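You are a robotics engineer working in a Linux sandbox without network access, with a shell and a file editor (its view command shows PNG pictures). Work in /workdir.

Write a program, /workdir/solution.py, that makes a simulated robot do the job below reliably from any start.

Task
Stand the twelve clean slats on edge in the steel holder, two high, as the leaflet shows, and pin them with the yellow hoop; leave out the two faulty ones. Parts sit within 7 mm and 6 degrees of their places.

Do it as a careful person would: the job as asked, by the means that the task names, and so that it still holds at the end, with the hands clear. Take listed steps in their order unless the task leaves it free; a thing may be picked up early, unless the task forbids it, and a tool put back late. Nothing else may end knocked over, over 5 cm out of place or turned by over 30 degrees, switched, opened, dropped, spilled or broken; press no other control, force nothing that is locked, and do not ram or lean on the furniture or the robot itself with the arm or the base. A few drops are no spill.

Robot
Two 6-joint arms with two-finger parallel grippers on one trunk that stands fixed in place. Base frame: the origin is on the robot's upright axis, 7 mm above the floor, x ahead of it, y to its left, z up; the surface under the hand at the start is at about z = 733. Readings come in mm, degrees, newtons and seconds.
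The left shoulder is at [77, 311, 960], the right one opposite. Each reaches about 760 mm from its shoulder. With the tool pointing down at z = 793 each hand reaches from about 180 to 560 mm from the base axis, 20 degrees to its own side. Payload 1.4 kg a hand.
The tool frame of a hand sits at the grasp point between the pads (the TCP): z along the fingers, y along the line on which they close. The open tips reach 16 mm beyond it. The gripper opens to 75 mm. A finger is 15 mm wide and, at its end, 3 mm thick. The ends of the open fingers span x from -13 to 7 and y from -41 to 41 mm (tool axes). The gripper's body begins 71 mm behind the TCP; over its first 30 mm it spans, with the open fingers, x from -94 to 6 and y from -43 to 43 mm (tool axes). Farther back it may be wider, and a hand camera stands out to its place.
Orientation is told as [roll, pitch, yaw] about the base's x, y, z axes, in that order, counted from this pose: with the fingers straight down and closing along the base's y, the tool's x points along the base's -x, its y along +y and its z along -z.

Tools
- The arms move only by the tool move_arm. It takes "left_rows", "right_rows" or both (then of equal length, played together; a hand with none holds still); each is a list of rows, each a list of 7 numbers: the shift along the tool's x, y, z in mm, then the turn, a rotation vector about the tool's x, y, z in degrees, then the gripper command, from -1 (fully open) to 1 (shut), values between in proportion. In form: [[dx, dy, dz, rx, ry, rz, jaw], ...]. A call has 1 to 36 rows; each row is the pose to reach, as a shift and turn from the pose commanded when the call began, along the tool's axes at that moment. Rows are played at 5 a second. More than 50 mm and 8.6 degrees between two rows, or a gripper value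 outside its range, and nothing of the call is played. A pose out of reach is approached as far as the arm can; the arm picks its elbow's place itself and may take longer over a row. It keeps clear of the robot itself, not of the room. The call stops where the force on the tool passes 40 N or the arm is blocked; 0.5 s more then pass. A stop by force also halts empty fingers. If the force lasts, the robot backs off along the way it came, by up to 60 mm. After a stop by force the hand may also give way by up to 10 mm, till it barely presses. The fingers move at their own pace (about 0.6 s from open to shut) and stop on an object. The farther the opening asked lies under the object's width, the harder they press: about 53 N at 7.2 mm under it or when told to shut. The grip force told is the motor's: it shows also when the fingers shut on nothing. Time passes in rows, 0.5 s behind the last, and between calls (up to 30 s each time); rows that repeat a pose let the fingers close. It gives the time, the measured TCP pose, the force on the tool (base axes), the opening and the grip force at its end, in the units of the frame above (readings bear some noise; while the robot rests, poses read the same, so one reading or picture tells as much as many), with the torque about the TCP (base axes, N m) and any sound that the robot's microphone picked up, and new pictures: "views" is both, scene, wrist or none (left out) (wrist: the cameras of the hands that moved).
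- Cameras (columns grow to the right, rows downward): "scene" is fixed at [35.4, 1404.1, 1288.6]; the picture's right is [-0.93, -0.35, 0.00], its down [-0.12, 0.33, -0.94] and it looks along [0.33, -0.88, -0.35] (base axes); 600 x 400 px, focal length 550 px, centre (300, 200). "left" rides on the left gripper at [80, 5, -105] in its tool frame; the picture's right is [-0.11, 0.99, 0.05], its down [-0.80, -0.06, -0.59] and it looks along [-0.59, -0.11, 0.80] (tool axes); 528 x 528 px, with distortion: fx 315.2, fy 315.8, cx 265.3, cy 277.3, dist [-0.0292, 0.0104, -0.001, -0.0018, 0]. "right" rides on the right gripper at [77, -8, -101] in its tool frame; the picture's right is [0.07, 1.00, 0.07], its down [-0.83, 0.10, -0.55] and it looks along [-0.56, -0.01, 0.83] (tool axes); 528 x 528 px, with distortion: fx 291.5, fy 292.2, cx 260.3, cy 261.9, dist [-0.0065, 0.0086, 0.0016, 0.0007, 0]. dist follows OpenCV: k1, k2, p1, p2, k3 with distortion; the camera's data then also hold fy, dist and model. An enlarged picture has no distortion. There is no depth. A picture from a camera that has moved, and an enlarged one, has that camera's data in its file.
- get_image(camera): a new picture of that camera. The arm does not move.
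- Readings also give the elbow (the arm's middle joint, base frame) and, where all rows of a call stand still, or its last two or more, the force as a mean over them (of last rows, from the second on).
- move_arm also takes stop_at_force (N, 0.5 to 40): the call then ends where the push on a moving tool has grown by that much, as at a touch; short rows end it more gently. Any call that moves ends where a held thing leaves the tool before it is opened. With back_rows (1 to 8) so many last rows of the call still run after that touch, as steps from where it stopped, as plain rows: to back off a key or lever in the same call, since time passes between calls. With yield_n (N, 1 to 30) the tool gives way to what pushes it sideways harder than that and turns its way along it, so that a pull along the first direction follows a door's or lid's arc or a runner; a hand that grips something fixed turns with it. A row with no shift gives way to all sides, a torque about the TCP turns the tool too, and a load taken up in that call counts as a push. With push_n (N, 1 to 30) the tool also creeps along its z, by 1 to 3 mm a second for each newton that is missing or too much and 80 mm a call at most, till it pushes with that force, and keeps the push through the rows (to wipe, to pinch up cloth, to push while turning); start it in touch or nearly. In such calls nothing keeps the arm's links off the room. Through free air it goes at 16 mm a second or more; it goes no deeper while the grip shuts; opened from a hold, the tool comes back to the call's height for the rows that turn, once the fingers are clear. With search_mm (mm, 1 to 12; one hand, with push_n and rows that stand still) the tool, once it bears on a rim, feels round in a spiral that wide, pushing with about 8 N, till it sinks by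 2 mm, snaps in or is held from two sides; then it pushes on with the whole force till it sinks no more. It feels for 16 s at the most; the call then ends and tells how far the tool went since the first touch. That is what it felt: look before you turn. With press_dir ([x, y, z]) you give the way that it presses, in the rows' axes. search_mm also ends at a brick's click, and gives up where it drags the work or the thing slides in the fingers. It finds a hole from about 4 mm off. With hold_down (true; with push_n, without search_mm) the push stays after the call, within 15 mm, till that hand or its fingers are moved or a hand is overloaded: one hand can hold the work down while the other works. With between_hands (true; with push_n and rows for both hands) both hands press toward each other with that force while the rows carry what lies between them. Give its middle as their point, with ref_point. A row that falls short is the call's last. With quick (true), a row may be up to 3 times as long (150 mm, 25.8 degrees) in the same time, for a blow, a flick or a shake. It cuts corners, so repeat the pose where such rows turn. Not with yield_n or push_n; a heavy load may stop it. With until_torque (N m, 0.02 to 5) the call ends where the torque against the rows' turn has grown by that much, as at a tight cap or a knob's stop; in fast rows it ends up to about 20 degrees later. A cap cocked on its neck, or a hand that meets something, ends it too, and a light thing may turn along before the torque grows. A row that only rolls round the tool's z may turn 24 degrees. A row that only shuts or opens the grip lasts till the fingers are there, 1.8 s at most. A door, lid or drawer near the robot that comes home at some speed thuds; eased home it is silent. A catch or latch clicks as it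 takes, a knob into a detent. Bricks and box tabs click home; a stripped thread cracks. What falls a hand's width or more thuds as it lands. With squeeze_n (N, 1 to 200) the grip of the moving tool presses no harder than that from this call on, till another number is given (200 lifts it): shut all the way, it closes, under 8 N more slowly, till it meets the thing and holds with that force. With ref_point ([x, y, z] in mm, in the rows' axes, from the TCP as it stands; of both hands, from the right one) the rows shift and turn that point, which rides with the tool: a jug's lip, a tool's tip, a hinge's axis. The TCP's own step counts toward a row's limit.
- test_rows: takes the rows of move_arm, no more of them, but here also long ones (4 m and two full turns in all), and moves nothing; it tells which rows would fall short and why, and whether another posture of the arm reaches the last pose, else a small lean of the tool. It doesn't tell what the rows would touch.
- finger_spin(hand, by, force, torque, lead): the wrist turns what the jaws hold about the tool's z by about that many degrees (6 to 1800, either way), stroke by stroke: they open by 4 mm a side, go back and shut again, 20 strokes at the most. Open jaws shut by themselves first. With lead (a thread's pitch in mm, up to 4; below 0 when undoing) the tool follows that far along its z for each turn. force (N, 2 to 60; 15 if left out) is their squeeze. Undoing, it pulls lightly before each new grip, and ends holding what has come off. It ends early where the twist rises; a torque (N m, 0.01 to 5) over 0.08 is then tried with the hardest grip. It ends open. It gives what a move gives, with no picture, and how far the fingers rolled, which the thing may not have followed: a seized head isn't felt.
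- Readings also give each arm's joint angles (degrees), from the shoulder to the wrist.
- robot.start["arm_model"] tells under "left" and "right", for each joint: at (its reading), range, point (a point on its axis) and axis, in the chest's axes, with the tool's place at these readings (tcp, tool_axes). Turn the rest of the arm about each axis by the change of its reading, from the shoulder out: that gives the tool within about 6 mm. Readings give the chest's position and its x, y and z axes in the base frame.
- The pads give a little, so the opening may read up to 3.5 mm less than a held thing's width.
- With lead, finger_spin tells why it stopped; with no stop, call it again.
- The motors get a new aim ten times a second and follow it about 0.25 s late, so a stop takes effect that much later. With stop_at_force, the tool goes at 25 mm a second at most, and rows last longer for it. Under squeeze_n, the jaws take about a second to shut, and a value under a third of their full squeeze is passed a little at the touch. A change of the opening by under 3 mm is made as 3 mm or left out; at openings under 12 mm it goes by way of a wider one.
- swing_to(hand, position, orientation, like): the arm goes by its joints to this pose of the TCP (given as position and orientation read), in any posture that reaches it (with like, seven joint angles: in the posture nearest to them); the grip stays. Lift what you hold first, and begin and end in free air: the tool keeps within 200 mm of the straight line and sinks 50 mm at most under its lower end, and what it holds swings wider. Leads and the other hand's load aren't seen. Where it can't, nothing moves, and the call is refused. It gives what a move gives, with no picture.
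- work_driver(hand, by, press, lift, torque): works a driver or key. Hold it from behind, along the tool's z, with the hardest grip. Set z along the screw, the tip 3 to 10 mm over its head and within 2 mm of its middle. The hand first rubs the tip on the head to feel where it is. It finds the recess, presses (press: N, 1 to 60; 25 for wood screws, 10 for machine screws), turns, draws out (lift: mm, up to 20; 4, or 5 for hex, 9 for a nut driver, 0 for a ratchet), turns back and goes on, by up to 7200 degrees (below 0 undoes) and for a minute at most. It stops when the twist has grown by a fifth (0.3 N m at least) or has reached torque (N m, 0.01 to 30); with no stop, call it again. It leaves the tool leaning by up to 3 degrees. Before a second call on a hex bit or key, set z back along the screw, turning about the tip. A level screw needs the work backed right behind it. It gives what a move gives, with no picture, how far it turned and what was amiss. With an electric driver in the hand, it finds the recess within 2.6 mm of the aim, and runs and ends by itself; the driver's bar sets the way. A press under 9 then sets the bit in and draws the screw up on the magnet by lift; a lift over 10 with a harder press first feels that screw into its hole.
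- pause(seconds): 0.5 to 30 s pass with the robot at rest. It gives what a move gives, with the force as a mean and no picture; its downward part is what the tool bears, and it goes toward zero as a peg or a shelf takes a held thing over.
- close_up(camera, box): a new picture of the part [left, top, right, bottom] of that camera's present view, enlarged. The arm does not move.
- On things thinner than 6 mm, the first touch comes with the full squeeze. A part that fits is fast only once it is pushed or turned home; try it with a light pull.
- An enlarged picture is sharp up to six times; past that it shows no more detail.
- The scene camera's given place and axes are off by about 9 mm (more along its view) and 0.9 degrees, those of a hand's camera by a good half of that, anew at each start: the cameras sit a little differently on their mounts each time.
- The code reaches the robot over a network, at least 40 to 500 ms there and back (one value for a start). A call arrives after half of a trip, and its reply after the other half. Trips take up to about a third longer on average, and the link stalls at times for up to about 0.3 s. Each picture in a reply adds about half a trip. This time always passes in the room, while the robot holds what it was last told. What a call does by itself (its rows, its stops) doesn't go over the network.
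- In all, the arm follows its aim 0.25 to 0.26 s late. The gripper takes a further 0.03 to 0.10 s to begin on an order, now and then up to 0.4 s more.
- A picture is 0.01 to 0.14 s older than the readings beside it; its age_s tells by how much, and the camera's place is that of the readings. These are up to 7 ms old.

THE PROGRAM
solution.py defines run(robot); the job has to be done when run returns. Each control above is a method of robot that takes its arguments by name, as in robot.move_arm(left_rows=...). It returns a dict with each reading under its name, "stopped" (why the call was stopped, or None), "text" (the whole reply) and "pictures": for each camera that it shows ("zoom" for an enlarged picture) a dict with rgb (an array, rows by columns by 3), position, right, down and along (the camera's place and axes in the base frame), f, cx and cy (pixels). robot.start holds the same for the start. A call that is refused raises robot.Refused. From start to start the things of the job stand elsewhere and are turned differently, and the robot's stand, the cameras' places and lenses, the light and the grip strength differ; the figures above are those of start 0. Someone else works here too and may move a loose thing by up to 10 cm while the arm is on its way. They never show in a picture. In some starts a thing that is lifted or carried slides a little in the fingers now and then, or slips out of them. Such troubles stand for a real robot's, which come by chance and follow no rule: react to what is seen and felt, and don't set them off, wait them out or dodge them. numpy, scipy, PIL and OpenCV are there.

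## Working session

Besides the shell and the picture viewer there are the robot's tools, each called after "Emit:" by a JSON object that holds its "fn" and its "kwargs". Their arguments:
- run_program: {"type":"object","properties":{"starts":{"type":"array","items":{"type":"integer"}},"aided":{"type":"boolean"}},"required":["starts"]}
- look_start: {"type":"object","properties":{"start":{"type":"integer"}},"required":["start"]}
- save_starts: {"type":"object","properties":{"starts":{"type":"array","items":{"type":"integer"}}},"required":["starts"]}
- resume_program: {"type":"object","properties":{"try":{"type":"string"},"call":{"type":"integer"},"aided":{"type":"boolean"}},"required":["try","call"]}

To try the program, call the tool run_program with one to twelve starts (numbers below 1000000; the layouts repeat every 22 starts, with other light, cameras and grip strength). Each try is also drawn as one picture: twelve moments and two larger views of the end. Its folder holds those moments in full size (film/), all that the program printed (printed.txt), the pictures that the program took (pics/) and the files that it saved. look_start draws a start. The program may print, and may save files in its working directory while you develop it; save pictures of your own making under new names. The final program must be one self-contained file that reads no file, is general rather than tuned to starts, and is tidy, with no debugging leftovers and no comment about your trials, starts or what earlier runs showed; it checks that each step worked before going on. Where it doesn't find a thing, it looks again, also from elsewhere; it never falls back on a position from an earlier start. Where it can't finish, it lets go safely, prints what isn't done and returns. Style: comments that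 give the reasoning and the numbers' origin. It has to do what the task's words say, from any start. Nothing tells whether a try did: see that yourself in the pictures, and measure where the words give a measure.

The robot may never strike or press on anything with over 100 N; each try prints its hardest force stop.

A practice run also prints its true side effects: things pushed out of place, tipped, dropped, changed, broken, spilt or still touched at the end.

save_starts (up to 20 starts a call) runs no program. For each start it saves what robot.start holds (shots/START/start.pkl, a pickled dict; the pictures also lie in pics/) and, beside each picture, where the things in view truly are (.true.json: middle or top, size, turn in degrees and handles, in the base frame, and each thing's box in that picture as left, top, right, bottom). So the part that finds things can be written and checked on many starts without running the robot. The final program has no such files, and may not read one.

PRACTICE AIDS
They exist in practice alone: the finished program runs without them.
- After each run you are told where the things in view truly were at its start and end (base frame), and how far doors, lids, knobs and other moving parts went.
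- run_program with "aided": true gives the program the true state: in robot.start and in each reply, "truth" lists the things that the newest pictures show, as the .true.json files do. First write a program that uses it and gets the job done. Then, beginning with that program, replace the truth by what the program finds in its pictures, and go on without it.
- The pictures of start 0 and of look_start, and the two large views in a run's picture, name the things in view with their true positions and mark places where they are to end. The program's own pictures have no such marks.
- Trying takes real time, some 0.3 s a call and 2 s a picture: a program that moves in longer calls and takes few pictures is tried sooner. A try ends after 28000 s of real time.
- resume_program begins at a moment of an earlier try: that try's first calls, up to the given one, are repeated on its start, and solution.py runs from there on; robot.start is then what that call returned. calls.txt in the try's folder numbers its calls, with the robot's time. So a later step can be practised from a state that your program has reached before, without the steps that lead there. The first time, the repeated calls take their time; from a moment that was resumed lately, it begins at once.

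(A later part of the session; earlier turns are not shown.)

```bash
cd /workdir && cat src/g_slats.py
```

```text
# ---------------------------------------------------------------------------
# A slat's way: one hand picks it up across its width and holds it out; the other takes it
# by its upper edge and stands it in the holder. No wrist could roll it alone this near the bench.
# ---------------------------------------------------------------------------

ON_EDGE = turn(X, 90 * DEG)                 # a slat's own frame in an upright one
SLAT_POINTS = np.stack(grid((-165, -150, -50, 50, 150, 165), (-24, 24), (-10, 10)), -1)     # to have in view


def grip_pose(along, pitch, tips):
    """The tool astride a bar that runs along x: pointing ahead by `pitch`, its lowest corner at z = `tips`."""
    return shift(along, 0, tips + TIP_Z * np.cos(pitch) + 5 * abs(np.sin(pitch))) @ turn(Y, -pitch) @ DOWN


def seated(in_hand, axis):
    """A pose in the hand once the pads have centred it and squared its `axis` to themselves."""
    normal = in_hand[:3, axis] * np.sign(in_hand[Y, axis])
    pose = to_pose(np.r_[0, 0, 0, np.cross(normal, [0, 1, 0])]) @ in_hand
    return shift(y=-pose[Y, 3]) @ pose


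def lower_balls(arm, q, opening):
    """The balls of the forearm and the empty hand."""
    return arm_balls(arm, q, opening, load=False)[..., len(LINK_BALLS[1]):, :]


class Stacker(Surveyor):

    def pick_options(self, arm, slat, pose):
        """Grips across a lying slat. Beside the hoop or the stack the hand leans away from them."""
        k = self.scene.scale
        flip, along, pitch, lean = grid((0, np.pi), np.arange(-130, 131, 10) * k, np.arange(-20, 41, 5) * DEG,
                                        np.array([0, -10, 10]) * DEG)
        grip = grip_pose(along, pitch, 3 - THICK / 2 * k)
        tool = pose @ turn(Z, flip) @ shift(z=(WIDTH / 2 * k + 4) * abs(lean)) @ turn(X, lean) @ grip
        options = Options(flip=flip, along=along, grip=grip, tool=tool,
                          cost=(along / 65) ** 2 + (pitch / (45 * DEG)) ** 2 + (lean != 0))
        options = options.in_reach(arm, tool, tool @ shift(z=-50))
        # The room beside the slat is shared out later: half inside the fingers, half outside.
        balls = lower_balls(arm, options.q, WIDTH * k)
        above = lower_balls(arm, arm.solve(options.tool @ shift(z=-45))[0], WIDTH * k)
        options.spare = gap(np.concatenate([balls, (balls + above) / 2, above], 1), self.scene.obstacles(slat) + TRUNK)
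        options.cost += 10 * lack(options.spare, 14)
        return options[(options.spare > 4) & (gap(balls[:, -1:], self.scene.bench()) > 3)].best()

    def slot(self, index):
        """The upright frame of a place in the stack."""
        (layer, place), k = divmod(index, 6), self.scene.scale
        return self.scene.holder.pose @ shift((STOP_X - LENGTH / 2) * k - 1, (POST_Y - THICK * (place + 0.5)) * k,
                                              (BEARER_Z + WIDTH * (layer + 0.5)) * k)

    def offset(self, x, y, z):
        """A shift along the holder's axes."""
        return shift(*self.scene.holder.pose[:3, :3] @ [x, y, z])

    def place_options(self, arm, index):
        """A finger must fit between the slat and the one before. Its outer face slopes by 11 degrees,
        so a slat that leans out by 12 can have its foot in place. Let go, it rights itself: it
        would tip over only beyond atan(19 / 45) = 23 degrees."""
        k = self.scene.scale
        along, pitch, lean, extra = grid(np.arange(-130, 41, 10) * k, np.arange(0, 51, 5) * DEG,
                                         np.array([12] if index == 11 else [12, 6, 0]) * DEG,
                                         (0, 7, 14) if index % 6 < 2 else (0,))
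        out = extra + np.maximum(0, (index % 6 > 0) * 8.5 - WIDTH * k * np.sin(lean))
        foot = shift(0, -THICK / 2 * k, -WIDTH / 2 * k)
        stand = self.slot(index) @ shift(y=-out) @ foot @ turn(X, lean) @ inv(foot)
        grip = grip_pose(along, pitch, WIDTH / 2 * k - 15)
        options = Options(along=along, out=out, stand=stand, grip=grip,
                          cost=(along / 70) ** 2 + (pitch / (45 * DEG)) ** 2 + (out > 0) + out / 10)
        options = options.in_reach(arm, stand @ grip, self.offset(-20, -20, 55) @ stand @ grip)
        balls = lower_balls(arm, options.q, THICK * k + 4)
        options.spare = np.minimum(gap(balls, self.scene.fixtures() + TRUNK), gap(balls[:, -1:], self.scene.obstacles()))
        options.cost += 6 * lack(options.spare, 10)
        return options[options.spare > 3].best()

    def pair_up(self, giver, picks, places):
        """The cheapest pick and place whose grips leave room for each other, or None."""
        taker, k = self.other(giver), self.scene.scale
        giving, taking = hand_balls(giver, WIDTH * k + 10), hand_balls(taker, THICK * k + 14)
        cost = picks.cost[:, None] + places.cost
        apart = np.argwhere(abs(picks.along[:, None] - places.along) > 42)
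        for i, j in apart[np.argsort(cost[tuple(apart.T)])[:400]]:
            if gap_between(moved(turn(X, 90 * DEG * taker.side) @ picks.grip[i], giving),
                           moved(places.grip[j], taking)) > 14:
                return picks[i], places[j]
        return None

    def shut_on(self, arm, width):
        """Shut the fingers and check that they met something that wide; the pads give by up to 3.5 mm."""
        self.grip(arm, 0)
        if arm.opening > width * self.scene.scale + 0.5:
            self.grip(arm, 0)
        if not -4.5 < arm.opening - width * self.scene.scale < 2.5:
            raise Trouble(f"the {arm.name} fingers shut to {arm.opening} mm")

    def pick(self, arm, slat, way):
        scene = self.scene
        self.set_jaw(arm, WIDTH * scene.scale + np.clip(way.spare, 6, 22))
        self.travel(arm, way.tool @ shift(z=-50))
        error = self.sight(arm, slat)
        tool = error @ way.tool
        self.settle(arm, tool @ shift(z=-24), (5, np.clip(way.spare / 5, 1, 3), 5), tool, 4)
        self.line(arm, tool, mm=12)
        if arm.tool[Z, 3] > tool[Z, 3] + 2.5:
            self.line(arm, tool, touching=True)
        if arm.tool[Z, 3] > tool[Z, 3] + 7:
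            raise Trouble("a finger came down on something")
        self.shut_on(arm, WIDTH)
        scene.loose.remove(slat)
        slat.lying = False
        arm.held, arm.in_hand = slat, seated(inv(arm.tool) @ error @ slat.pose @ turn(Z, way.flip), Y)
        self.line(arm, shift(z=12) @ tool @ shift(z=-25))

    def meeting(self, giver, grip):
        """Where the hands meet, as the slat's upright frame: low, and over bare bench in case it falls."""
        taker, scene = self.other(giver), self.scene
        x, y, z, yaw, pitch, roll = grid(np.arange(330, 560, 45), np.arange(-280, 281, 40), np.arange(70, 280, 40),
                                         np.array([-25, 0, 25]) * DEG, np.array([-15, 0]) * DEG,
                                         np.array([30, 45, 60]) * DEG)
        pose = shift(x, y, scene.bench_z + z) @ turn(Z, yaw) @ turn(Y, pitch) @ turn(X, -roll * taker.side)
        giving = pose @ turn(X, 90 * DEG * taker.side) @ inv(giver.in_hand)
        below = apply(pose, [(-130, 0, 0), (0, 0, 0), (130, 0, 0)]) * [1, 1, 0] + [0, 0, scene.bench_z + 5]
        cost = (z / 100 + abs(yaw) + 2 * abs(pitch) + abs(roll - 45 * DEG)
                + 2 * lack(np.maximum(distance(below, scene.fixtures()), 0), 60).mean(1)
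                + 0.5 * lack(np.maximum(distance(below, scene.obstacles()), 0), 60).mean(1))
        options = Options(pose=pose, cost=cost).in_reach(giver, giving, giving @ shift(z=-45))
        options.q_giver = options.q
        options = options.in_reach(taker, options.pose @ grip, options.pose @ grip @ shift(z=-55)).best()
        for first in range(0, len(options), 30):
            some = options[first:first + 30]
            clear = ((self.clearance(giver, some.q_giver, 70, alone=True) > MARGIN + 6)
                     & (self.clearance(taker, some.q, 50, alone=True) > MARGIN + 6))
            if clear.any():
                return some.pose[clear][0]
        raise Trouble("the hands find no place to meet")

    def hand_over(self, giver, grip):
        taker, slat, k = self.other(giver), giver.held, self.scene.scale
        upright = turn(X, -90 * DEG * taker.side)
        pose = self.meeting(giver, grip)
        self.travel(giver, pose @ inv(giver.in_hand @ upright))
        self.set_jaw(taker, THICK * k + 22)
        self.travel(taker, pose @ grip @ shift(z=-55))
        if not self.measure_held(giver, [self.look(taker)]):
            raise Trouble("the slat that is held out can't be made out")
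        tool = slat.pose @ upright @ grip
        self.settle(taker, tool, (4, 2.5, 1.5), tool, 4)
        self.shut_on(taker, THICK)
        taker.held, taker.in_hand = slat, seated(inv(taker.tool) @ giver.tool @ giver.in_hand @ upright @ ON_EDGE, Z)
        giver.held = None
        self.grip(giver, WIDTH * k + 18)
        self.line(giver, giver.tool @ shift(z=-45))

    def place(self, arm, way):
        scene, slat, other = self.scene, arm.held, self.other(arm)
        stand = way.stand @ ON_EDGE
        above = self.offset(-20, -20, 55) @ stand
        self.travel(arm, above @ inv(arm.in_hand))
        self.view_from(other, apply(above, SLAT_POINTS * scene.scale), (-0.2, other.side, 1), 270, scene.fixtures(),
                       stand @ inv(arm.in_hand))
        if not self.measure_held(arm, [self.look(other)]):
            raise Trouble("the slat over the holder can't be made out")
        tool = stand @ inv(arm.in_hand)
        self.line(arm, self.offset(-6, -5, 9) @ tool)
        self.settle(arm, self.offset(-1, -2, 4) @ tool, (2.5, 2, 2), scene.holder.pose, 3)
        if not way.out:     # the slat's foot closes up the row; one slat slides at about its weight, 1.3 N
            self.line(arm, self.offset(1.5, 0.5, 3) @ tool, force=scene.holder.pose[:3, :3] @ [1, 1.5, 0])
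        self.line(arm, self.offset(2, -0.3, -2) @ tool, mm=5, touching=True)
        if arm.tool[Z, 3] > tool[Z, 3] + 1.5:
            self.line(arm, self.offset(1, -1, -3) @ tool, touching=True)
        self.grip(arm, THICK * scene.scale + 3.5)
        arm.held = None
        slat.pose = self.slot(len(scene.stack)) @ shift(y=-way.out) @ ON_EDGE
        scene.stack.append(slat)
        self.line(arm, shift(z=12) @ tool, self.offset(-3, 0, 26) @ tool, self.offset(-20, -20, 55) @ tool, mm=9)

    def push_options(self, arm, start, end):
        """Tool poses that put the shut fingers' tips at `start`, free to go on to `end` with nothing
        but the tips touching."""
        bearing, tilt, yaw = grid(np.arange(0, 360, 15) * DEG, np.arange(15, 61, 7.5) * DEG, np.arange(0, 360, 15) * DEG)
        tool = shift(*start) @ turn(Z, bearing) @ turn(Y, -tilt) @ turn(Z, yaw - bearing) @ DOWN @ shift(z=-TIP_Z)
        options = Options(tool=tool, cost=(tilt / (60 * DEG)) ** 2 + 2 * (tool[:, :3, X] @ unit(end - start)) ** 2)
        options = options.in_reach(arm, shift(*end - start) @ tool, tool, shift(z=25) @ tool @ shift(z=-25)).best(600)
        balls = lower_balls(arm, options.q, 0)
        back = norm(balls[..., :3] - end, axis=-1)
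        room = distance(balls[..., :3], self.scene.obstacles() + self.scene.bench() + TRUNK) - balls[..., 3]
        options.spare = np.where(back > 18, room / np.minimum(back, 70), 1).min(1)
        options.cost += 6 * lack(options.spare, 0.25)
        return options[options.spare > 0.05].best()

    def push(self, index, spot, axis, force):
        """Push a standing slat home along an axis of the holder, at a `spot` of its upright frame."""
        slat, slot = self.scene.stack[index], self.slot(index)
        way_in = slot[:3, axis]
        stroke = (slot[:3, 3] - slat.middle) @ way_in
        was, slat.pose = slat.pose, shift(*stroke * way_in) @ slat.pose
        end = apply(slat.pose @ inv(ON_EDGE), np.multiply(spot, self.scene.scale)) - 3 * way_in
        ways = {arm: self.push_options(arm, end - (stroke + 9) * way_in, end) for arm in self.arms}
        slat.pose = was
        arm = min(self.arms, key=lambda arm: ways[arm].cost.min(initial=np.inf))
        if not len(ways[arm]):
            raise Trouble("no hand gets at the slat to push it home")
        tool = ways[arm].tool[0]
        clear = shift(z=25) @ tool @ shift(z=-25)
        self.set_jaw(arm, 0)
        self.travel(arm, clear)
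        self.settle(arm, tool, (4, 3, 1.5), slot, 4)
        self.line(arm, shift(*(stroke + 10) * way_in) @ tool, mm=5, force=force * way_in)
        self.line(arm, tool, clear, mm=12, touching=True)

    def inspect(self, index):
        """Look at a slat in the holder from the open side. Gives its step from its place."""
        scene, slat = self.scene, self.scene.stack[index]
        for direction in ((-0.2, -1, 1), (-0.7, -1, 0.7), (0.2, -0.6, 1)):
            self.view_from(self.right, apply(slat.pose, SLAT_POINTS * scene.scale), direction, 270, scene.fixtures())
            was, view = slat.pose, self.look(self.right)
            # The holes in the same picture make the measure free of the camera's own error.
            fit(scene.holder, [view], spread((1, 1, 0.1), (0.01, 0.01, 0.5)), (3, 2),
                scene.obstacles(scene.holder) + hand_boxes(self.left))
            found = fit(slat, [view], spread((10, 0.5, 10), (0.3, 3, 0.3)), screens=scene.fixtures() + hand_boxes(self.left))
            if agreement(found) > 0.3:
                return to_step(inv(self.slot(index)) @ slat.pose @ inv(ON_EDGE))
            slat.pose = was
        raise Trouble(f"slat {index + 1} doesn't stand in its place")

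    def true_up(self, index):
        """Check a slat, and push it home if need be: the hoop's legs pass only 3.5 mm from a tight row."""
        for attempt in range(3):
            off = self.inspect(index)
            if off[X] < -4:
                self.push(index, (-LENGTH / 2, 0, -5), X, 2 + attempt)
            elif -off[Y] + 100 * abs(off[5]) > 1.6 + attempt:
                # Low down, or the slat would tip before it slides.
                self.push(index, (0, -THICK / 2, 6.5 - WIDTH / 2), Y, 2.5 + 2 * attempt)
            else:
                return
```

```bash
cd /workdir && cat src/h_rake.py src/i_hoop.py src/j_job.py; cat dev/hook.py dev/log.py
```

```text
# ---------------------------------------------------------------------------
# Slats out of a grip's reach: a hand held flat reaches some 150 mm farther, hooks its
# fingertips over the far edge and rakes them in.
# ---------------------------------------------------------------------------

RAKE_STEP, RAKE_STEPS = 14.0, 12
# Pitch, roll, and how far the tips pass the far edge. Beyond 44 degrees of pitch the hand lies on
# its side, or its camera would touch the bench. Short of the edge the tips drag by friction alone:
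# the pads (roll 0) slip by about 15 % of the way, the fingers' backs by 75 %.
RAKE_HANDS = np.array([(35, 0, 9), (38, 0, -15), (44, 0, -22), (44, 0, -35)]
                      + [(pitch, side * 85, hook) for side in (1, -1)
                         for pitch, hook in ((45, 9), (55, 9), (62, 9), (65, 5), (63, -3), (60, -15))])


class Raker(Stacker):

    def strokes(self, arm, pose, boxes):
        """All strokes by which the arm can rake a slat that lies at `pose`, and where each leaves it."""
        k, foot = self.scene.scale, arm.base[:3, 3]
        side = -np.sign(apply(inv(pose), foot)[Y])          # of the far edge
        along, slant = grid(np.array([-125, -90, -50, 50, 90, 125]) * k, np.array([-90, -55, -28, 0, 28, 55, 90]) * DEG)
        # Pulled near one end, a slat follows like a trailer: its other end hardly moves sideways.
        ahead, across = RAKE_STEP * np.sin(slant), -RAKE_STEP * side * np.cos(slant)
        swing = across * (1 - 0.3 * abs(np.sin(slant))) / (along + np.sign(along) * LENGTH / 2 * k)
        step = shift(along + ahead, across) @ turn(Z, swing) @ shift(-along)
        poses = np.array([pose @ np.linalg.matrix_power(step, n) for n in range(RAKE_STEPS + 1)])
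        pitch, roll, hook = RAKE_HANDS.T[..., None, None]
        tips = (poses @ shift(along, side * (WIDTH / 2 * k + hook), THICK / 2 * k - 2))[..., :3, 3]
        outward = unit((tips - foot) * [1, 1, 0])
        tools = (shift(*np.moveaxis(tips, -1, 0)) @ turn(Z, np.arctan2(outward[..., Y], outward[..., X]))
                 @ turn(Y, -pitch * DEG) @ turn(Z, roll * DEG) @ DOWN @ shift(z=2 - TIP_Z))
        room = distance(apply(poses, Slat.edges[0][::2] * k), boxes).min(-1)
        good = (arm.solve(tools)[1] > 1) & (room >= min(8, room[0, 0] - 1.5))
        good &= (outward * poses[..., :3, Y]).sum(-1) * side > 0.45
        slip = np.where(hook > 0, 0, np.where(roll == 0, 0.15, 0.75))
        good &= np.where(hook > 0, abs(slant) < 60 * DEG,
                         slip * abs(across) * np.arange(RAKE_STEPS + 1)[:, None] < WIDTH * k + hook - 4)
        good = np.logical_and.accumulate(good, 1)
        hand = hand_balls(arm, 0)
        good[good] = gap(moved(tools[good], hand[hand[:, Z] < -25]), boxes + self.scene.bench()) > 3
        effort = np.where(np.logical_and.accumulate(good, 1), pitch / 100 + (9 - hook) / 40 + 4 * slip, np.inf)
        steps, stroke = np.nonzero(np.isfinite(effort.min(0)))
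        return Options(poses=np.swapaxes(poses, 0, 1)[stroke], pose=poses[steps, stroke], steps=steps,
                       tools=tools[effort.argmin(0)[steps, stroke], :, stroke],
                       cost=0.6 + steps / 30 + effort.min(0)[steps, stroke] + abs(slant[stroke]) / 2)[steps > 0]

    def plan_raking(self, giver, slat, places, most):
        """A list of at `most` so many (arm, stroke) that get a slat into the giver's reach, or None."""
        along = np.array([-115, -75, -35]) * self.scene.scale
        along = along[(abs(along[:, None] - places.along) > 52).any(1)][:2]
        flip, along, pitch = grid((0, np.pi), along, np.array([20, 35]) * DEG)
        grips = turn(Z, flip) @ grip_pose(along, pitch, 0)
        boxes = [box for box in self.scene.obstacles(slat) if norm(box[0][:3, 3] - slat.middle) < 600]

        def stretch(poses):
            """How long the arm would have to be for the easiest grip. It is 516 mm long."""
            tools = poses[:, None] @ grips
            q = giver.solve(tools)[0]
            short = norm((giver.tool_at(q) - tools)[..., :3, 3], axis=-1)
            beyond = np.maximum(abs(q - giver.errors[0]) - LIMITS[1] + 4 * DEG, 0)[..., 3:].sum(-1) / DEG
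            return (short + 516 * np.cos((q[..., 2] - STRAIGHT) / 2) + 3 * beyond).min(1)

        plans = [(0.0, 0.0, slat.pose, [])]
        for _ in range(most):
            longer = []
            for _, cost, pose, before in plans:
                for arm in self.arms:
                    strokes = self.strokes(arm, pose, boxes)
                    rank = cost + strokes.cost + np.maximum(stretch(strokes.pose) - 460, 0) / 15
                    longer += [(rank[i], cost + strokes.cost[i], strokes.pose[i], before + [(arm, strokes[i])])
                               for i in np.argsort(rank)[:60]]
            plans = []
            for plan in sorted(longer, key=lambda plan: plan[0]):       # keep the best that differ
                if len(plans) < 10 and all(abs(apply(plan[2] - kept[2], SLAT_POINTS)).max() > 25 for kept in plans):
                    plans.append(plan)
            for _, _, pose, plan in plans[:5]:
                if stretch(pose[None]) < 490 and self.pair_up(giver, self.pick_options(giver, slat, pose), places):
                    return plan
        return None

    def bring_nearer(self, giver, slat, places):
        """Do the next step that brings a slat into the giver's reach, if there is one."""
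        scene = self.scene
        plan = self.plan_raking(giver, slat, places, 2)
        if not plan:
            loose, scene.loose = scene.loose, [slat]
            plan = self.plan_raking(giver, slat, places, 5)
            scene.loose = loose
            if not plan:
                return False
            swept = [box for _, stroke in plan for pose in stroke.poses[stroke.steps::-2]
                     for box in Slat(pose, scene.scale).boxes()]
            for other in loose:
                if other is not slat and gap(moved(other.pose, other.balls * scene.scale), swept) < 10:
                    return self.set_aside(giver, other, swept)
        self.rake(plan[0][0], slat, plan[0][1])
        return True

    def set_aside(self, arm, slat, swept):
        """Lay a slat as near by as it can be while well clear of the boxes `swept`."""
        scene = self.scene
        x, y, angle = grid(np.arange(-100, 41, 20), np.arange(-300, 301, 20), np.arange(-30, 31, 15) * DEG)
        poses = shift(x, y) @ slat.pose @ turn(Z, angle)
        balls = moved(poses, slat.balls * scene.scale)
        # No slat starts nearer to the bench's front edge than 200 mm before the holder; it's at 290.
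        good = (gap(balls, scene.obstacles(slat)) > 25) & (apply(inv(scene.holder.pose), balls[..., :3])[..., X].min(1) > -215)
        good &= (gap(balls + [0, 0, 60, 0], TRUNK) > 15) & (gap(balls, swept) > 25)
        cost = np.hypot(x, y) + 150 * abs(angle) + 400 * lack(gap(balls, swept), 70)
        home = slat.pose
        if not self.shift_slat(arm, slat, Options(pose=poses, cost=cost)[good].best(150).pose):
            return False
        scene.borrowed.append((slat.flaw, home))
        return True

    def shift_slat(self, arm, slat, poses):
        """Carry a slat to the first of the poses that the arm can lay it at, if there is one."""
        picks = self.pick_options(arm, slat, slat.pose)
        for pose in poses:
            tools = pose @ inv(slat.pose) @ picks.tool
            ways = picks[:].in_reach(arm, tools, tools @ shift(z=-50))
            ways = ways[gap(lower_balls(arm, ways.q, 60), self.scene.obstacles(slat) + TRUNK) > 3].best()
            if len(ways):
                tool = pose @ inv(slat.pose) @ ways.tool[0]
                self.pick(arm, slat, ways[0])
                self.lay_down(arm, tool, pose)
                return True
        return False

    def lay_down(self, arm, tool, pose):
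        slat = arm.held
        self.travel(arm, shift(z=12) @ tool @ shift(z=-25))
        self.line(arm, tool, mm=10, touching=True)
        self.grip(arm, arm.opening + 12)
        arm.held, slat.pose, slat.lying = None, pose, True
        self.scene.loose.append(slat)
        self.line(arm, tool @ shift(z=-50))
        self.find_again(arm, slat)

    def rake(self, arm, slat, stroke):
        tools = stroke.tools[:stroke.steps + 1]
        press = np.array([0, 0, -3.0])      # about twice the slat's weight keeps the fingers on the edge
        self.set_jaw(arm, 0)
        self.travel(arm, shift(z=22) @ tools[0] @ shift(z=-25))
        self.line(arm, shift(z=12) @ tools[0])
        self.line(arm, tools[0], force=press)
        self.line(arm, *tools[1:], mm=8, force=press + 2 * unit(tools[-1, :3, 3] - tools[0, :3, 3]))
        slat.pose = stroke.pose
        self.line(arm, shift(z=18) @ tools[-1], shift(z=30) @ tools[-1] @ shift(z=-20), touching=True)
        self.find_again(arm, slat)

    def find_again(self, arm, slat):
        """Look for a slat that has been moved to about its pose."""
        scene = self.scene
        self.view_from(arm, apply(slat.pose, SLAT_POINTS * 1.3), (-0.3, 0, 1), 300, scene.obstacles(*scene.loose))
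        view = self.look(arm)
        scene.loose.remove(slat)
        scene.update_slats([view])
        if scene.missing():
            self.look_again(arm)


# ---------------------------------------------------------------------------
# The hoop
# ---------------------------------------------------------------------------

class Pinner(Raker):

    def hoop_place(self, lift):
        """The hoop's pose with its legs' ends `lift` mm over the holes."""
        return self.scene.holder.pose @ shift(z=(BEARER_Z + LEG_LENGTH) * self.scene.scale + lift)

    def hoop_grips(self, arm):
        """Grips on the sleeve, from any side of it, with which the arm reaches the whole way."""
        scene = self.scene
        along, pitch, roll = grid((0, -20), np.arange(0, 61, 5) * DEG, np.arange(-60, 61, 5) * DEG)
        grip = turn(X, roll) @ shift(along) @ turn(Y, -pitch) @ DOWN @ shift(z=-4)
        over = self.offset(-38, 0, 0) @ self.hoop_place(105 * scene.scale + 35)
        poses = (scene.hoop.pose, shift(z=60) @ scene.hoop.pose, self.offset(0, 190, 0) @ over,
                 self.offset(0, -25, 0) @ over, self.offset(0, -25, 0) @ self.hoop_place(-25))
        options = Options(grip=grip, cost=pitch ** 2 + roll ** 2 + abs(along) / 100)
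        options = options.in_reach(arm, *[pose @ grip for pose in poses])
        balls = lower_balls(arm, options.q, 45)
        return options[(gap(balls, scene.obstacles(scene.hoop)) > 10) & (gap(balls[:, -1:], scene.obstacles()) > 8)].best()

    def measure_hoop(self, arm, directions):
        """Views of the hoop by the arm that doesn't handle it."""
        hoop, views = self.scene.hoop, []
        for direction in directions:
            points = apply(hoop.pose, hoop.balls[:, :3] * hoop.scale * 1.1)
            self.view_from(arm, points, direction, 270, self.scene.obstacles(hoop))
            views.append(self.look(arm, points))
        return views

    def pin(self):
        scene, arm, eye, hoop, k = self.scene, self.left, self.right, self.scene.hoop, self.scene.scale
        fit(hoop, self.measure_hoop(arm, [(-0.5, 1, 1), (-1, 0.2, 1)]), spread((5, 8, 2), (3, 1, 1)),
            screens=scene.obstacles(hoop))
        tool = hoop.pose @ self.hoop_grips(arm).grip[0]
        self.set_jaw(arm, 45)
        self.travel(arm, tool @ shift(z=-50))
        self.settle(arm, tool, (3, 1.5, 2), tool, 4)
        self.shut_on(arm, 2 * SLEEVE_RADIUS)
        arm.held, arm.in_hand = hoop, inv(arm.tool) @ hoop.pose
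        arm.in_hand[Y, 3] = 0
        self.line(arm, shift(z=60) @ tool, mm=8, touching=True)
        self.park(eye)
        grip, over = inv(arm.in_hand), self.offset(-38, 0, 0) @ self.hoop_place(105 * k + 35)
        self.settle(arm, self.offset(0, 190 * k, 0) @ over @ grip, 8)
        self.line(arm, self.offset(0, -25, 0) @ over @ grip, self.offset(0, -25, 0) @ self.hoop_place(100) @ grip,
                  self.offset(0, -12, 0) @ self.hoop_place(15) @ grip)
        self.settle(arm, self.offset(0, -3, 0) @ self.hoop_place(8) @ grip, 3)
        hoop.pose = arm.tool @ arm.in_hand
        views = self.measure_hoop(eye, [(-1, -0.8, 0.7), (0.3, -1, 0.7)])
        fit(scene.holder, views, spread((2, 2, 0.1), (0.01, 0.01, 0.3)), (3, 2), hoop.boxes())
        self.measure_held(arm, views)
        grip = inv(arm.in_hand)
        self.settle(arm, self.hoop_place(4) @ grip, (1, 1, 2), scene.holder.pose)
        print('miss', to_step(inv(self.hoop_place(4) @ shift(z=-150)) @ arm.tool @ arm.in_hand @ shift(z=-150)) / spread(1, 1))
        self.line(arm, self.hoop_place(-12) @ grip, mm=4, touching=True)
        print('miss', to_step(inv(self.hoop_place(0) @ shift(z=-150)) @ arm.tool @ arm.in_hand @ shift(z=-150)) / spread(1, 1))
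        self.line(arm, self.hoop_place(-30) @ grip, mm=5, touching=True)
        print('miss', to_step(inv(self.hoop_place(0) @ shift(z=-150)) @ arm.tool @ arm.in_hand @ shift(z=-150)) / spread(1, 1))
        hoop.pose = arm.tool @ arm.in_hand
        self.grip(arm, 45)
        arm.held = None
        self.line(arm, arm.tool @ shift(z=-50))
        self.look(eye)


# ---------------------------------------------------------------------------
# The job
# ---------------------------------------------------------------------------

class Job(Pinner):

    def clean_slats(self):
        """Knots cover 15 % of a faulty slat's top and stain 40 %; a clean one shows under 1 %."""
        return [slat for slat in self.scene.loose if slat.flaw < 0.05]

    def choose(self):
        """The giving arm, the slat, and how to pick it up and place it; or None after raking one nearer.

        Each hand fills the three places of a layer that are nearer to it, with slats from the other side.
        """
        scene, index = self.scene, len(self.scene.stack)
        for giver in self.arms[::-1] if index % 6 < 3 else self.arms:
            places = self.place_options(self.other(giver), index)
            aside = {slat: (apply(inv(scene.holder.pose), slat.middle)[Y] - 80) * giver.side
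                     for slat in self.clean_slats()}
            own = [slat for slat in aside if aside[slat] > 0 and len(places)]
            pairs = {slat: self.pair_up(giver, self.pick_options(giver, slat, slat.pose), places) for slat in own}
            # Near ones first: that clears the bench under the way of the others.
            costs = {slat: pair[0].cost + pair[1].cost + aside[slat] / 100 for slat, pair in pairs.items() if pair}
            if costs:
                slat = min(costs, key=costs.get)
                return giver, slat, *pairs[slat]
            for slat in sorted(own, key=lambda slat: norm(slat.middle - giver.base[:3, 3])):
                if self.bring_nearer(giver, slat, places):
                    return None
        raise Trouble("no clean slat is within reach")

    def add_slat(self):
        for _ in range(15):
            chosen = self.choose()
            if chosen:
                giver, slat, pick, place = chosen
                self.pick(giver, slat, pick)
                self.hand_over(giver, place.grip)
                self.place(self.other(giver), place)
                return self.true_up(len(self.scene.stack) - 1)
        raise Trouble("raking brings no slat within reach")

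    def put_back(self):
        """Return the faulty slats that had to make way."""
        scene = self.scene
        while scene.borrowed:
            share, home = scene.borrowed[-1]
            faulty = [slat for slat in scene.loose if slat not in self.clean_slats()]
            if share > 0.05 and faulty:
                slat = min(faulty, key=lambda slat: norm(slat.middle - home[:3, 3]))
                arm = min(self.arms, key=lambda arm: norm(arm.base[:3, 3] - home[:3, 3]))
                self.shift_slat(arm, slat, [home, home @ turn(Z, np.pi)])
            scene.borrowed.pop()


def run(robot):
    job = Job(robot, Scene())
    job.survey()
    while len(job.scene.stack) < 12:
        job.add_slat()
    job.pin()
    job.put_back()
    for arm in job.arms:
        job.park(arm)

# ---- dev hooks ----
import pickle as _pk, time as _time, os as _os, traceback as _tb
np.set_printoptions(precision=1, suppress=True, linewidth=200)
class Logged:
    def __init__(s, robot, keep=False):
        s.robot = robot; s.start = robot.start; s.Refused = robot.Refused; s.log = [('start', {}, robot.start)]; s.keep = keep; s.n = 0; s.truth = None; s.t = 0
    def __getattr__(s, name):
        if name.startswith('__'): raise AttributeError(name)
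        def f(**k):
            s.n += 1
            try: r = getattr(s.robot, name)(**k)
            except s.robot.Refused as e:
                print('REFUSED', s.n, name, str(e)[:200]); raise
            if s.keep: s.log.append((name, k, r))
            if r.get('pictures') and r.get('truth') is not None: s.truth = r['truth']
            s.t = r.get('time', s.t)
            if r.get('stopped'): print('STOP', s.n, r['stopped'])
            if name not in ('get_image', 'close_up'):
              for l in r['text'].split('\n'):
                if l.strip() and not l.startswith(('left_', 'right_', 'time', 'chest')) and 'allow a turn' not in l and 'of its own' not in l: print('   >', s.n, l[:200])
            return r
        return f
    def save(s): _pk.dump(s.log, open('log.pkl', 'wb'))
def save_state(m, extra=None):
    """state for resume_program at call number R.n"""
    R = m.robot; d = {k: v for k, v in vars(m).items() if k != 'robot'}
    _dump((d, R.start, R.n, extra), open(f'state_{R.n}.pkl', 'wb')); print(f'[state {R.n} t={R.t}]')
class _P(_pk.Pickler):
    def persistent_id(s, o):
        return o.__name__ if isinstance(o, type) and globals().get(o.__name__) is o and o.__module__ == Arm.__module__ else None
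class _U(_pk.Unpickler):
    def persistent_load(s, n): return globals()[n]
def _dump(o, f): _P(f).dump(o); f.close()
def _load(p): return _U(open(p, 'rb')).load()
def load_state(cls, robot, path):
    d, start, n, extra = _load(path)
    R = Logged(robot) if robot else type('R', (), {})()
    R.start = start; R.n = n
    m = cls.__new__(cls); vars(m).update(d); m.robot = R
    return m, extra
def overlay(found, name=None):
    ims = {}
    for e in found:
        im = ims.setdefault(id(e.view), np.ascontiguousarray(e.view.rgb[..., ::-1] * (0.75 + .25 * e.view.clear[..., None])).astype(np.uint8))
        if not len(e.local): continue
        for p, f, a in zip(e.view.project(apply(e.thing.pose, e.local))[0], e.found, e.agree()):
            cv2.circle(im, tuple(int(v) for v in np.clip(p * 16, -1e5, 1e5)), 28, (0, 255, 0) if a else (0, 255, 255) if f else (0, 0, 255), -1, cv2.LINE_AA, 4)
    ims = list(ims.values())
    if name:
        for i, im in enumerate(ims): cv2.imwrite(f'{name}_{i}.jpg', im)
    return ims
# ---- dev logging ----
import builtins as _b
_logf = open('log.txt', 'w', buffering=1)
def print(*a, **k): _b.print(*a, file=_logf, **k)
def _say(*a): print(*a); _b.print(*a)
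def _wrap(cls, name, before=None, after=None):
    f = getattr(cls, name)
    def g(self, *a, **k):
        b = before(self, *a, **k) if before else None
        r = f(self, *a, **k)
        if after: after(self, r, b, *a, **k)
        return r
    setattr(cls, name, g)
def _p(m, *a): print(f'{m.robot.n:4d} {m.robot.t:5.0f}', *a)
_fit = fit; _last = []
def fit(*a, **k):
    r = _fit(*a, **k); _last[:] = r; return r
def _ov(m, tag): overlay(_last, f'ov{m.robot.n:04d}{tag}')
def _mh(m, r, b, arm, views, *a, **k):
    f = [Edges(v, arm.held, m.scene.obstacles(arm.held) + hand_boxes(arm)).find(2) for v in views]
    _p(m, '  held', arm.name, r, to_step(arm.in_hand @ inv(b)) / spread(1, 1), [(int(e.agree().sum()), len(e.found)) for e in f], 'open', arm.opening)
    overlay(f, f'ov{m.robot.n:04d}h')
_wrap(Surveyor, 'measure_held', lambda m, arm, views, *a, **k: arm.in_hand, _mh)
_wrap(Stacker, 'pick', lambda m, arm, slat, way: _p(m, 'pick', arm.name, slat.middle, 'along', way.along.round(), 'spare', way.spare.round(1)))
_wrap(Stacker, 'place', lambda m, arm, way: _p(m, ' place', len(m.scene.stack), arm.name, 'along', way.along.round(), 'out', way.out.round(1), 'spare', way.spare.round(1)))
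_wrap(Surveyor, 'sight', None, lambda m, r, b, arm, slat: _p(m, '  sight', slat.pose[:3, :3].T @ r[:3, 3], round(agreement(_last), 2), 'bend', round((arm.q[2] - STRAIGHT) / DEG)))
_wrap(Stacker, 'push', lambda m, *a: _p(m, '  push', *a))
_wrap(Stacker, 'inspect', None, lambda m, r, b, i: (_p(m, '  seen', i, r / spread(1, 1), round(agreement(_last), 2)), _ov(m, 'i')))
_wrap(Raker, 'rake', lambda m, arm, slat, st: _p(m, 'rake', arm.name, slat.middle, '->', st.pose[:3, 3], st.steps))
_wrap(Raker, 'lay_down', lambda m, arm, tool, pose: _p(m, ' lay', pose[:3, 3]))
_wrap(Scene, 'update_slats', lambda s, v: list(s.loose), lambda s, r, b, v: print('           update gone', [x.middle[:2] for x in b if x not in s.loose], 'new', [(x.middle[:2], round(x.flaw, 2)) for x in s.loose if x not in b], 'missing', s.missing()))
_wrap(Surveyor, 'survey', None, lambda m, r, b: (_p(m, 'survey k', round(m.scene.scale, 3), 'z', round(m.scene.bench_z, 1), 'n', len(m.scene.loose), 'flaws', sorted(round(s.flaw, 2) for s in m.scene.loose)[-3:], 'holder', m.scene.holder and m.scene.holder.middle, 'hoop', m.scene.hoop and m.scene.hoop.middle), save_state(m)))
_wrap(Job, 'add_slat', None, lambda m, r, b: save_state(m))
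_run = run
def run(robot):
    t = _time.time()
    try: _run(Logged(robot))
    except Exception as e:
        print(_tb.format_exc()); _say('EXC', repr(e), '>'.join(f.name for f in _tb.extract_tb(e.__traceback__)[2:] if f.name != 'g'))
    _say('real', round(_time.time() - t), 'cpu', round(_time.process_time()))
```

```bash
cd /workdir && ls runs | tail -15; for s in 36 41 42 46 37; do echo "== $s"; tail -22 runs/019*_$s/log.txt | cut -c1-200; done
```

```text
016_start9
017_start10
018_start10
019_start36
019_start37
019_start38
019_start39
019_start40
019_start41
019_start42
019_start43
019_start46
019_start47
019_start51
019_start53
== 36
== 41
== 42
== 46
== 37tail: cannot open 'runs/019*_36/log.txt' for reading: No such file or directory
tail: cannot open 'runs/019*_41/log.txt' for reading: No such file or directory
tail: cannot open 'runs/019*_42/log.txt' for reading: No such file or directory
tail: cannot open 'runs/019*_46/log.txt' for reading: No such file or directory
tail: cannot open 'runs/019*_37/log.txt' for reading: No such file or directory
```

```bash
cd /workdir && cat dev/off.py dev/r4.py dev/ed.py dev/mont.py; for s in 38 39 40 43 47 51 53; do echo "== $s"; grep -B1 -A0 miss\  runs/019*_$s/log.txt | cut -c1-200; done
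```

```text
import sys,json,glob,re,pickle,time;sys.path.insert(0,'/workdir/dev')
exec(open('/workdir/dev/sol.py').read()+open('/workdir/dev/hook.py').read())
from mont import mont
def state(run,n=None):
    d=f'/workdir/runs/{run}';ns=sorted(int(re.findall(r'state_(\d+)',f)[0]) for f in glob.glob(d+'/state_*'))
    return load_state(Job,None,f'{d}/state_{max(x for x in ns if n is None or x<=n)}.pkl')[0]
def pics(run): return sorted(glob.glob(f'/workdir/runs/{run}/pics/*.png'),key=lambda f:int(re.findall(r'pics/(\d+)',f)[0]))
def fview(m,f,opening=75,arm=None):
    j=json.load(open(f[:-4]+'.json'));j['rgb']=cv2.imread(f)[...,::-1]
    arm=arm or (m.left if 'left' in f else m.right);arm.opening=opening
    if 'zoom' not in f: arm.told_tool=camera_pose(j)@inv(arm.told_mount);arm.motors=unchain(arm.told_base,arm.told_tool)[0];arm.lag=arm.lag*0
    return View(arm,j)
def truth(f): return json.load(open(f[:-4]+'.true.json'))['things']
def frame(sc,s):
    "scene -> truth"
    from lay import layout
    H,k,T=layout(s);A=np.array([x.middle for x in sc.loose]);B=np.array([min(T,key=lambda t:norm(t['centre']-a))['centre'] for a in A])
    a,b=A-A.mean(0),B-B.mean(0);th=np.arctan2((a[:,0]*b[:,1]-a[:,1]*b[:,0]).sum(),(a*b).sum())
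    return shift(*B.mean(0))@turn(Z,th)@shift(*-A.mean(0))
def run(robot):
    m,_=load_state(Job,robot,'/workdir/runs/016_start10/state_67.pkl');sc=m.scene;k=sc.scale;R=m.robot
    rng=np.random.default_rng(0);V=[]
    for a in m.arms:
      n=6000;q=np.c_[rng.uniform(-30,40,n)*a.side,rng.uniform(30,85,n),rng.uniform(-64,-10,n),rng.uniform(20,85,n),rng.uniform(-45,45,n),rng.uniform(-100,100,n)]*DEG
      T=a.tool_at(q);C=T@a.mount;hit=C[:,:3,3]+(T@turn(Y,-15*DEG))[:,:3,2]*((C[:,2,3]-750)/-(T@turn(Y,-15*DEG))[:,2,2])[:,None]
      q=q[(T[:,2,2]<-.6)&(abs(hit[:,0]-470)<110)&(abs(hit[:,1]*a.side-350)<200)&(T[:,2,3]>850)][:300];q=q[m.clearance(a,q,75)>40][:22];q=q[np.argsort(q[:,5])]
      for g in q:
        try:m.travel(a,a.tool_at(g));V.append(m.look(a));V[-1].rgb=V[-1].rgb.astype(np.uint8)
        except Trouble as e:print(e)
      m.park(a)
    save_state(m,V)
def sub(p,a,b):
    p='/workdir/'+p;s=open(p).read();assert s.count(a)>=1,(p,a);open(p,'w').write(s.replace(a,b))
def between(p,a,b,new):
    p='/workdir/'+p;s=open(p).read();i=s.index(a);j=s.index(b,i+1) if b else len(s);open(p,'w').write(s[:i]+new+s[j:])
import sys,glob,cv2,numpy as np,os
def mont(files,out,cols=4,size=400):
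    ims=[]
    for f in files:
        im=cv2.imread(f) if isinstance(f,str) else f
        k=size/max(im.shape[:2]);im=cv2.resize(im,None,fx=k,fy=k,interpolation=cv2.INTER_AREA if k<1 else cv2.INTER_CUBIC)
        c=np.zeros((size,size,3),np.uint8);c[:im.shape[0],:im.shape[1]]=im[:size,:size]
        if isinstance(f,str):cv2.putText(c,os.path.basename(f)[:-4],(3,size-6),0,.5,(0,255,255),1)
        ims.append(c)
    while len(ims)%cols:ims.append(ims[0]*0)
    cv2.imwrite(out,np.vstack([np.hstack(ims[i:i+cols]) for i in range(0,len(ims),cols)]))
if __name__=='__main__':
    mont(sys.argv[3:],'/workdir/m.png',int(sys.argv[1]),int(sys.argv[2]))
== 38
== 39
== 40
== 43
== 47
== 51
== 53grep: runs/019*_38/log.txt: No such file or directory
grep: runs/019*_39/log.txt: No such file or directory
grep: runs/019*_40/log.txt: No such file or directory
grep: runs/019*_43/log.txt: No such file or directory
grep: runs/019*_47/log.txt: No such file or directory
grep: runs/019*_51/log.txt: No such file or directory
grep: runs/019*_53/log.txt: No such file or directory
```

```bash
cd /workdir && for s in 36 41 42 46 37; do echo "== $s"; tail -18 runs/019_start$s/log.txt | grep -v '^  File\|^    ' | cut -c1-220; done;  for s in 38 39 40 43 47 51 53; do echo "== $s"; grep -B1 -A0 ^miss  runs/019_start$s/log.txt | cut -c1-200; done
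```

```text
== 36
 380   753   seen 10 [-2.8  1.7 -0.  -0.  -0.   0.2] 0.42
[state 380 t=753.1]
 380   753 rake left [694.8 145.9 748.5] -> [639.9 175.9 748.5] 6
 387   767 pick left [636.7 177.6 748.5] along 29.0 spare 20.7
 389   772   sight [-0.7 -0.  -0.2] 1.0 bend 52
 396   791   held left True [ 1.1  0.  -4.3  0.   0.3  0. ] [(31, 32)] open 44.3
 401   798  place 11 right along -20.0 out 0.0 spare 85.1
 404   810   held right True [ 1.4 -0.2 -0.3  0.1  0.1  0.2] [(60, 68)] open 18.1
 414   825   seen 11 [-3.9 -6.4 -0.3  0.1 -0.   1.3] 0.83
 414   825   push 11 (0, -9.5, -16.0) 1 2.5
 421   841   seen 11 [-3.7 -0.2 -0.2  0.1  0.   0.2] 0.68
[state 421 t=840.8]
 443   882   held left True [ 8.9  0.5 12.6  1.2 -4.4  1.9] [(59, 107), (54, 107)] open 17.0
miss [-1.7 -0.8  0.4 -0.1  0.3 -0.1]
miss [ 2.4 -2.2 -7.1 -0.3 -0.3  0.1]
miss [ 12.4  -6.8 -11.2  -1.4  -2.    0.3]
real 785 cpu 46
== 41
 381   708 rake left [651.4 390.1 757.1] -> [592.  370.3 757.1] 6
 388   722 pick left [570.5 371.1 757.1] along 20.0 spare 49.1
 390   726   sight [-1.3 -0.8 -2.1] 1.0 bend 41
 398   745   held left True [ 0.6  0.  -3.2  0.   0.   0. ] [(32, 33)] open 43.5
 402   751  place 11 right along -29.0 out 0.0 spare 80.9
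 406   762   held right True [-0.3 -0.2 -0.1  0.  -0.4  0.1] [(63, 70)] open 18.0
 415   774   seen 11 [-0.9 -1.3 -0.2 -0.   0.1 -0. ] 0.75
[state 415 t=774.5]
 435   810   held left True [ 8.   3.2 13.8  0.9 -4.2  0.6] [(71, 105), (75, 106)] open 17.2
miss [-0.2  0.2  0.1  0.   0.1 -0.1]
miss [  1.2  -0.6 -10.5  -0.    0.   -0.2]
miss [  7.6  -9.4 -19.4  -1.7  -0.7   1.1]
 442   818 pick left [371.6 303.2 757.1] along 0.0 spare 69.7
 444   822   sight [ 4.7  1.3 -3.7] 1.0 bend 95
 448   827  lay [429.  404.2 757.1]
real 735 cpu 46
== 42
<run_path>.Trouble: a move ended early: out of reach

EXC Trouble('a move ended early: out of reach') pin>grip>play
real 715 cpu 42
== 46
 395   783   seen 10 [-1.5 -1.3  0.1 -0.  -0.1 -0.3] 0.74
 395   783   push 10 (0, -9.5, -16.0) 1 2.5
 402   800   seen 10 [-1.7 -0.8  0.1 -0.  -0.2 -0.4] 0.68
[state 402 t=799.6]
 402   800 pick left [236.9 668.8 741.1] along 21.0 spare 193.8
 404   805   sight [ 0.2 -0.2  0.5] 1.0 bend 67
 413   832   held left True [ 1.1  0.  -1.4 -0.2 -0.2 -0. ] [(39, 40)] open 46.1
 417   838  place 11 right along -31.0 out 0.0 spare 86.3
 421   848   held right True [-1.   0.   0.2  0.  -0.  -0. ] [(61, 72)] open 19.2
 429   861   seen 11 [-1.5 -3.4  0.1 -0.  -0.1 -0.1] 0.74
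 429   861   push 11 (0, -9.5, -16.0) 1 2.5
 437   879   seen 11 [-1.9 -1.2  0.2 -0.  -0.1 -0.2] 0.47
[state 437 t=879.0]
 459   918   held left True [ 1.7 -4.   2.6  0.7 -1.2 -0.3] [(66, 108), (98, 108)] open 18.2
miss [ 0.9 -0.1  2.  -0.  -0.2 -0.2]
miss [ 2.3 -5.8  1.3 -1.4 -0.4  0.1]
miss [  8.3 -19.4   0.4  -3.8  -1.8  -0.5]
real 798 cpu 49
== 37
<run_path>.Trouble: a move ended early: out of reach

EXC Trouble('a move ended early: out of reach') add_slat>hand_over>grip>play
real 644 cpu 43
== 38
 441   986   held left True [ 2.  -3.1  0.5  0.9 -1.3  0. ] [(92, 108), (102, 108)] open 17.6
miss [-1.5  1.2 -1.4  0.3  0.3  0.1]
miss [ -1.5   0.2 -11.1   0.3   0.3  -0.2]
miss [ -1.6  -2.4 -22.6  -0.    0.1  -0.6]
== 39
 432   955   held left True [ 0.9 -0.5 -0.3  0.5 -3.1 -0.5] [(97, 108), (105, 105)] open 17.3
miss [-0.2  1.6 -1.1  0.3  0.1  0.1]
miss [  0.5   1.  -10.9   0.2  -0.1   0.1]
miss [  0.9   0.7 -24.1   0.1  -0.4   0.1]
== 40
 444   852   held left True [ 1.5  1.1  2.3 -1.2 -0.5 -0.4] [(103, 108), (108, 108)] open 17.5
miss [-2.3  0.2 -0.5  0.   0.3 -0.3]
miss [ 2.5 -0.  -1.1 -0.2 -0.3  0.1]
miss [  2.9  -0.9 -20.2  -0.4  -0.4   0.3]
== 43
 515   988   held left True [ 1.  -3.4  0.1  0.7 -3.4 -0.1] [(86, 108), (91, 105)] open 17.9
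miss [-2.1  1.7 -1.2  0.4  0.3  0.1]
miss [ 3.3 -4.7  0.6 -0.9 -0.4  0.6]
miss [  4.4  -5.6 -21.6  -0.9  -0.6   0.1]
== 47
 518  1111   held left True [ 1.8 -1.7  0.2  0.8 -0.3 -0.2] [(105, 107), (104, 105)] open 17.8
miss [-1.4  2.3 -2.8  0.3  0.4  0. ]
miss [-0.1  1.9 -6.   0.1  0.1  0.2]
miss [ -0.5   1.9 -23.6   0.2   0.1   0.2]
== 51
 442   986   held left True [ 1.7 -3.1  1.3  0.9 -2.3 -0.2] [(103, 108), (105, 108)] open 16.3
miss [-1.2  1.1 -0.2  0.1  0.3  0.2]
miss [-0.4  0.6 -9.9 -0.2  0.1 -0. ]
miss [ -0.5  -1.8 -20.7  -0.4  -0.3  -0.2]
== 53
 479   852   held left True [ 0.4 -0.5 -0.9  0.4 -1.2 -0.2] [(86, 108), (105, 108)] open 16.4
miss [ 0.6 -0.7  1.3 -0.2 -0.2  0.1]
miss [-0.2 -0.9 -8.7 -0.3  0.   0.1]
miss [  0.3  -1.1 -22.   -0.2  -0.2  -0.1]
```

```bash
cd /workdir && grep -v '^  File\|^    ' runs/019_start42/log.txt | tail -14 | cut -c1-260; grep -v '^  File\|^    ' runs/019_start37/log.txt | tail -14 | cut -c1-260; for s in 36 41 46 42; do ls runs/019_start$s/ov*h_1.jpg; done; python3 dev/mont.py 4 480 $(for s in 36 41 46 42; do f=$(ls runs/019_start$s/ov*h_1.jpg); echo ${f%_1.jpg}_0.jpg $f; done)
```

```text
 401   761  place 11 right along 0.0 out 0.0 spare 50.5
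 405   773   held right True [-1.9  0.2  2.8  0.  -0.2 -0.1] [(63, 70)] open 17.5
 414   786   seen 11 [-0.9 -0.9 -0.3  0.   0.1  0.1] 0.57
[state 414 t=785.8]
 432   821   held left True [ 2.3 -0.1  0.1  0.6 -2.1  0.2] [(93, 108), (103, 108)] open 16.5
miss [ 0.5  1.1  0.3  0.1 -0.  -0. ]
miss [ 4.1 -0.7  0.2 -0.2 -0.7 -0.1]
miss [ 16.3 -27.8  -2.5  -4.5  -3.2  -0.4]
   > 437 left hand out of reach, approached as far as the arm can: row 1 (row 1: the arm can't take that pose from this posture; short by 0.0 mm and 4.0 degrees)
Traceback (most recent call last):
<run_path>.Trouble: a move ended early: out of reach

EXC Trouble('a move ended early: out of reach') pin>grip>play
real 715 cpu 42
 393   707   push 9 (0, -9.5, -16.0) 1 2.5
 400   721   seen 9 [-4.3  0.5 -0.2  0.   0.1  1. ] 0.47
 400   721   push 9 (-150.0, 0, -5) 0 3
 407   730   seen 9 [-3.6  1.1 -0.4  0.1  0.1  1.2] 0.49
[state 407 t=730.5]
 407   730 pick left [579.8 623.7 746.7] along -43.0 spare 195.4
 409   738   sight [ 0.3 -0.7  0.4] 1.0 bend 54
 418   758   held left True [ 4.2  0.  -1.6 -0.   2.8 -0. ] [(33, 33)] open 47.9
   > 423 left hand out of reach, approached as far as the arm can: row 1 (row 1: the arm can't take that pose from this posture; short by 0.0 mm and 3.0 degrees)
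Traceback (most recent call last):
<run_path>.Trouble: a move ended early: out of reach

EXC Trouble('a move ended early: out of reach') add_slat>hand_over>grip>play
real 644 cpu 43
runs/019_start36/ov0443h_1.jpg
runs/019_start41/ov0435h_1.jpg
runs/019_start46/ov0459h_1.jpg
runs/019_start42/ov0432h_1.jpg
```

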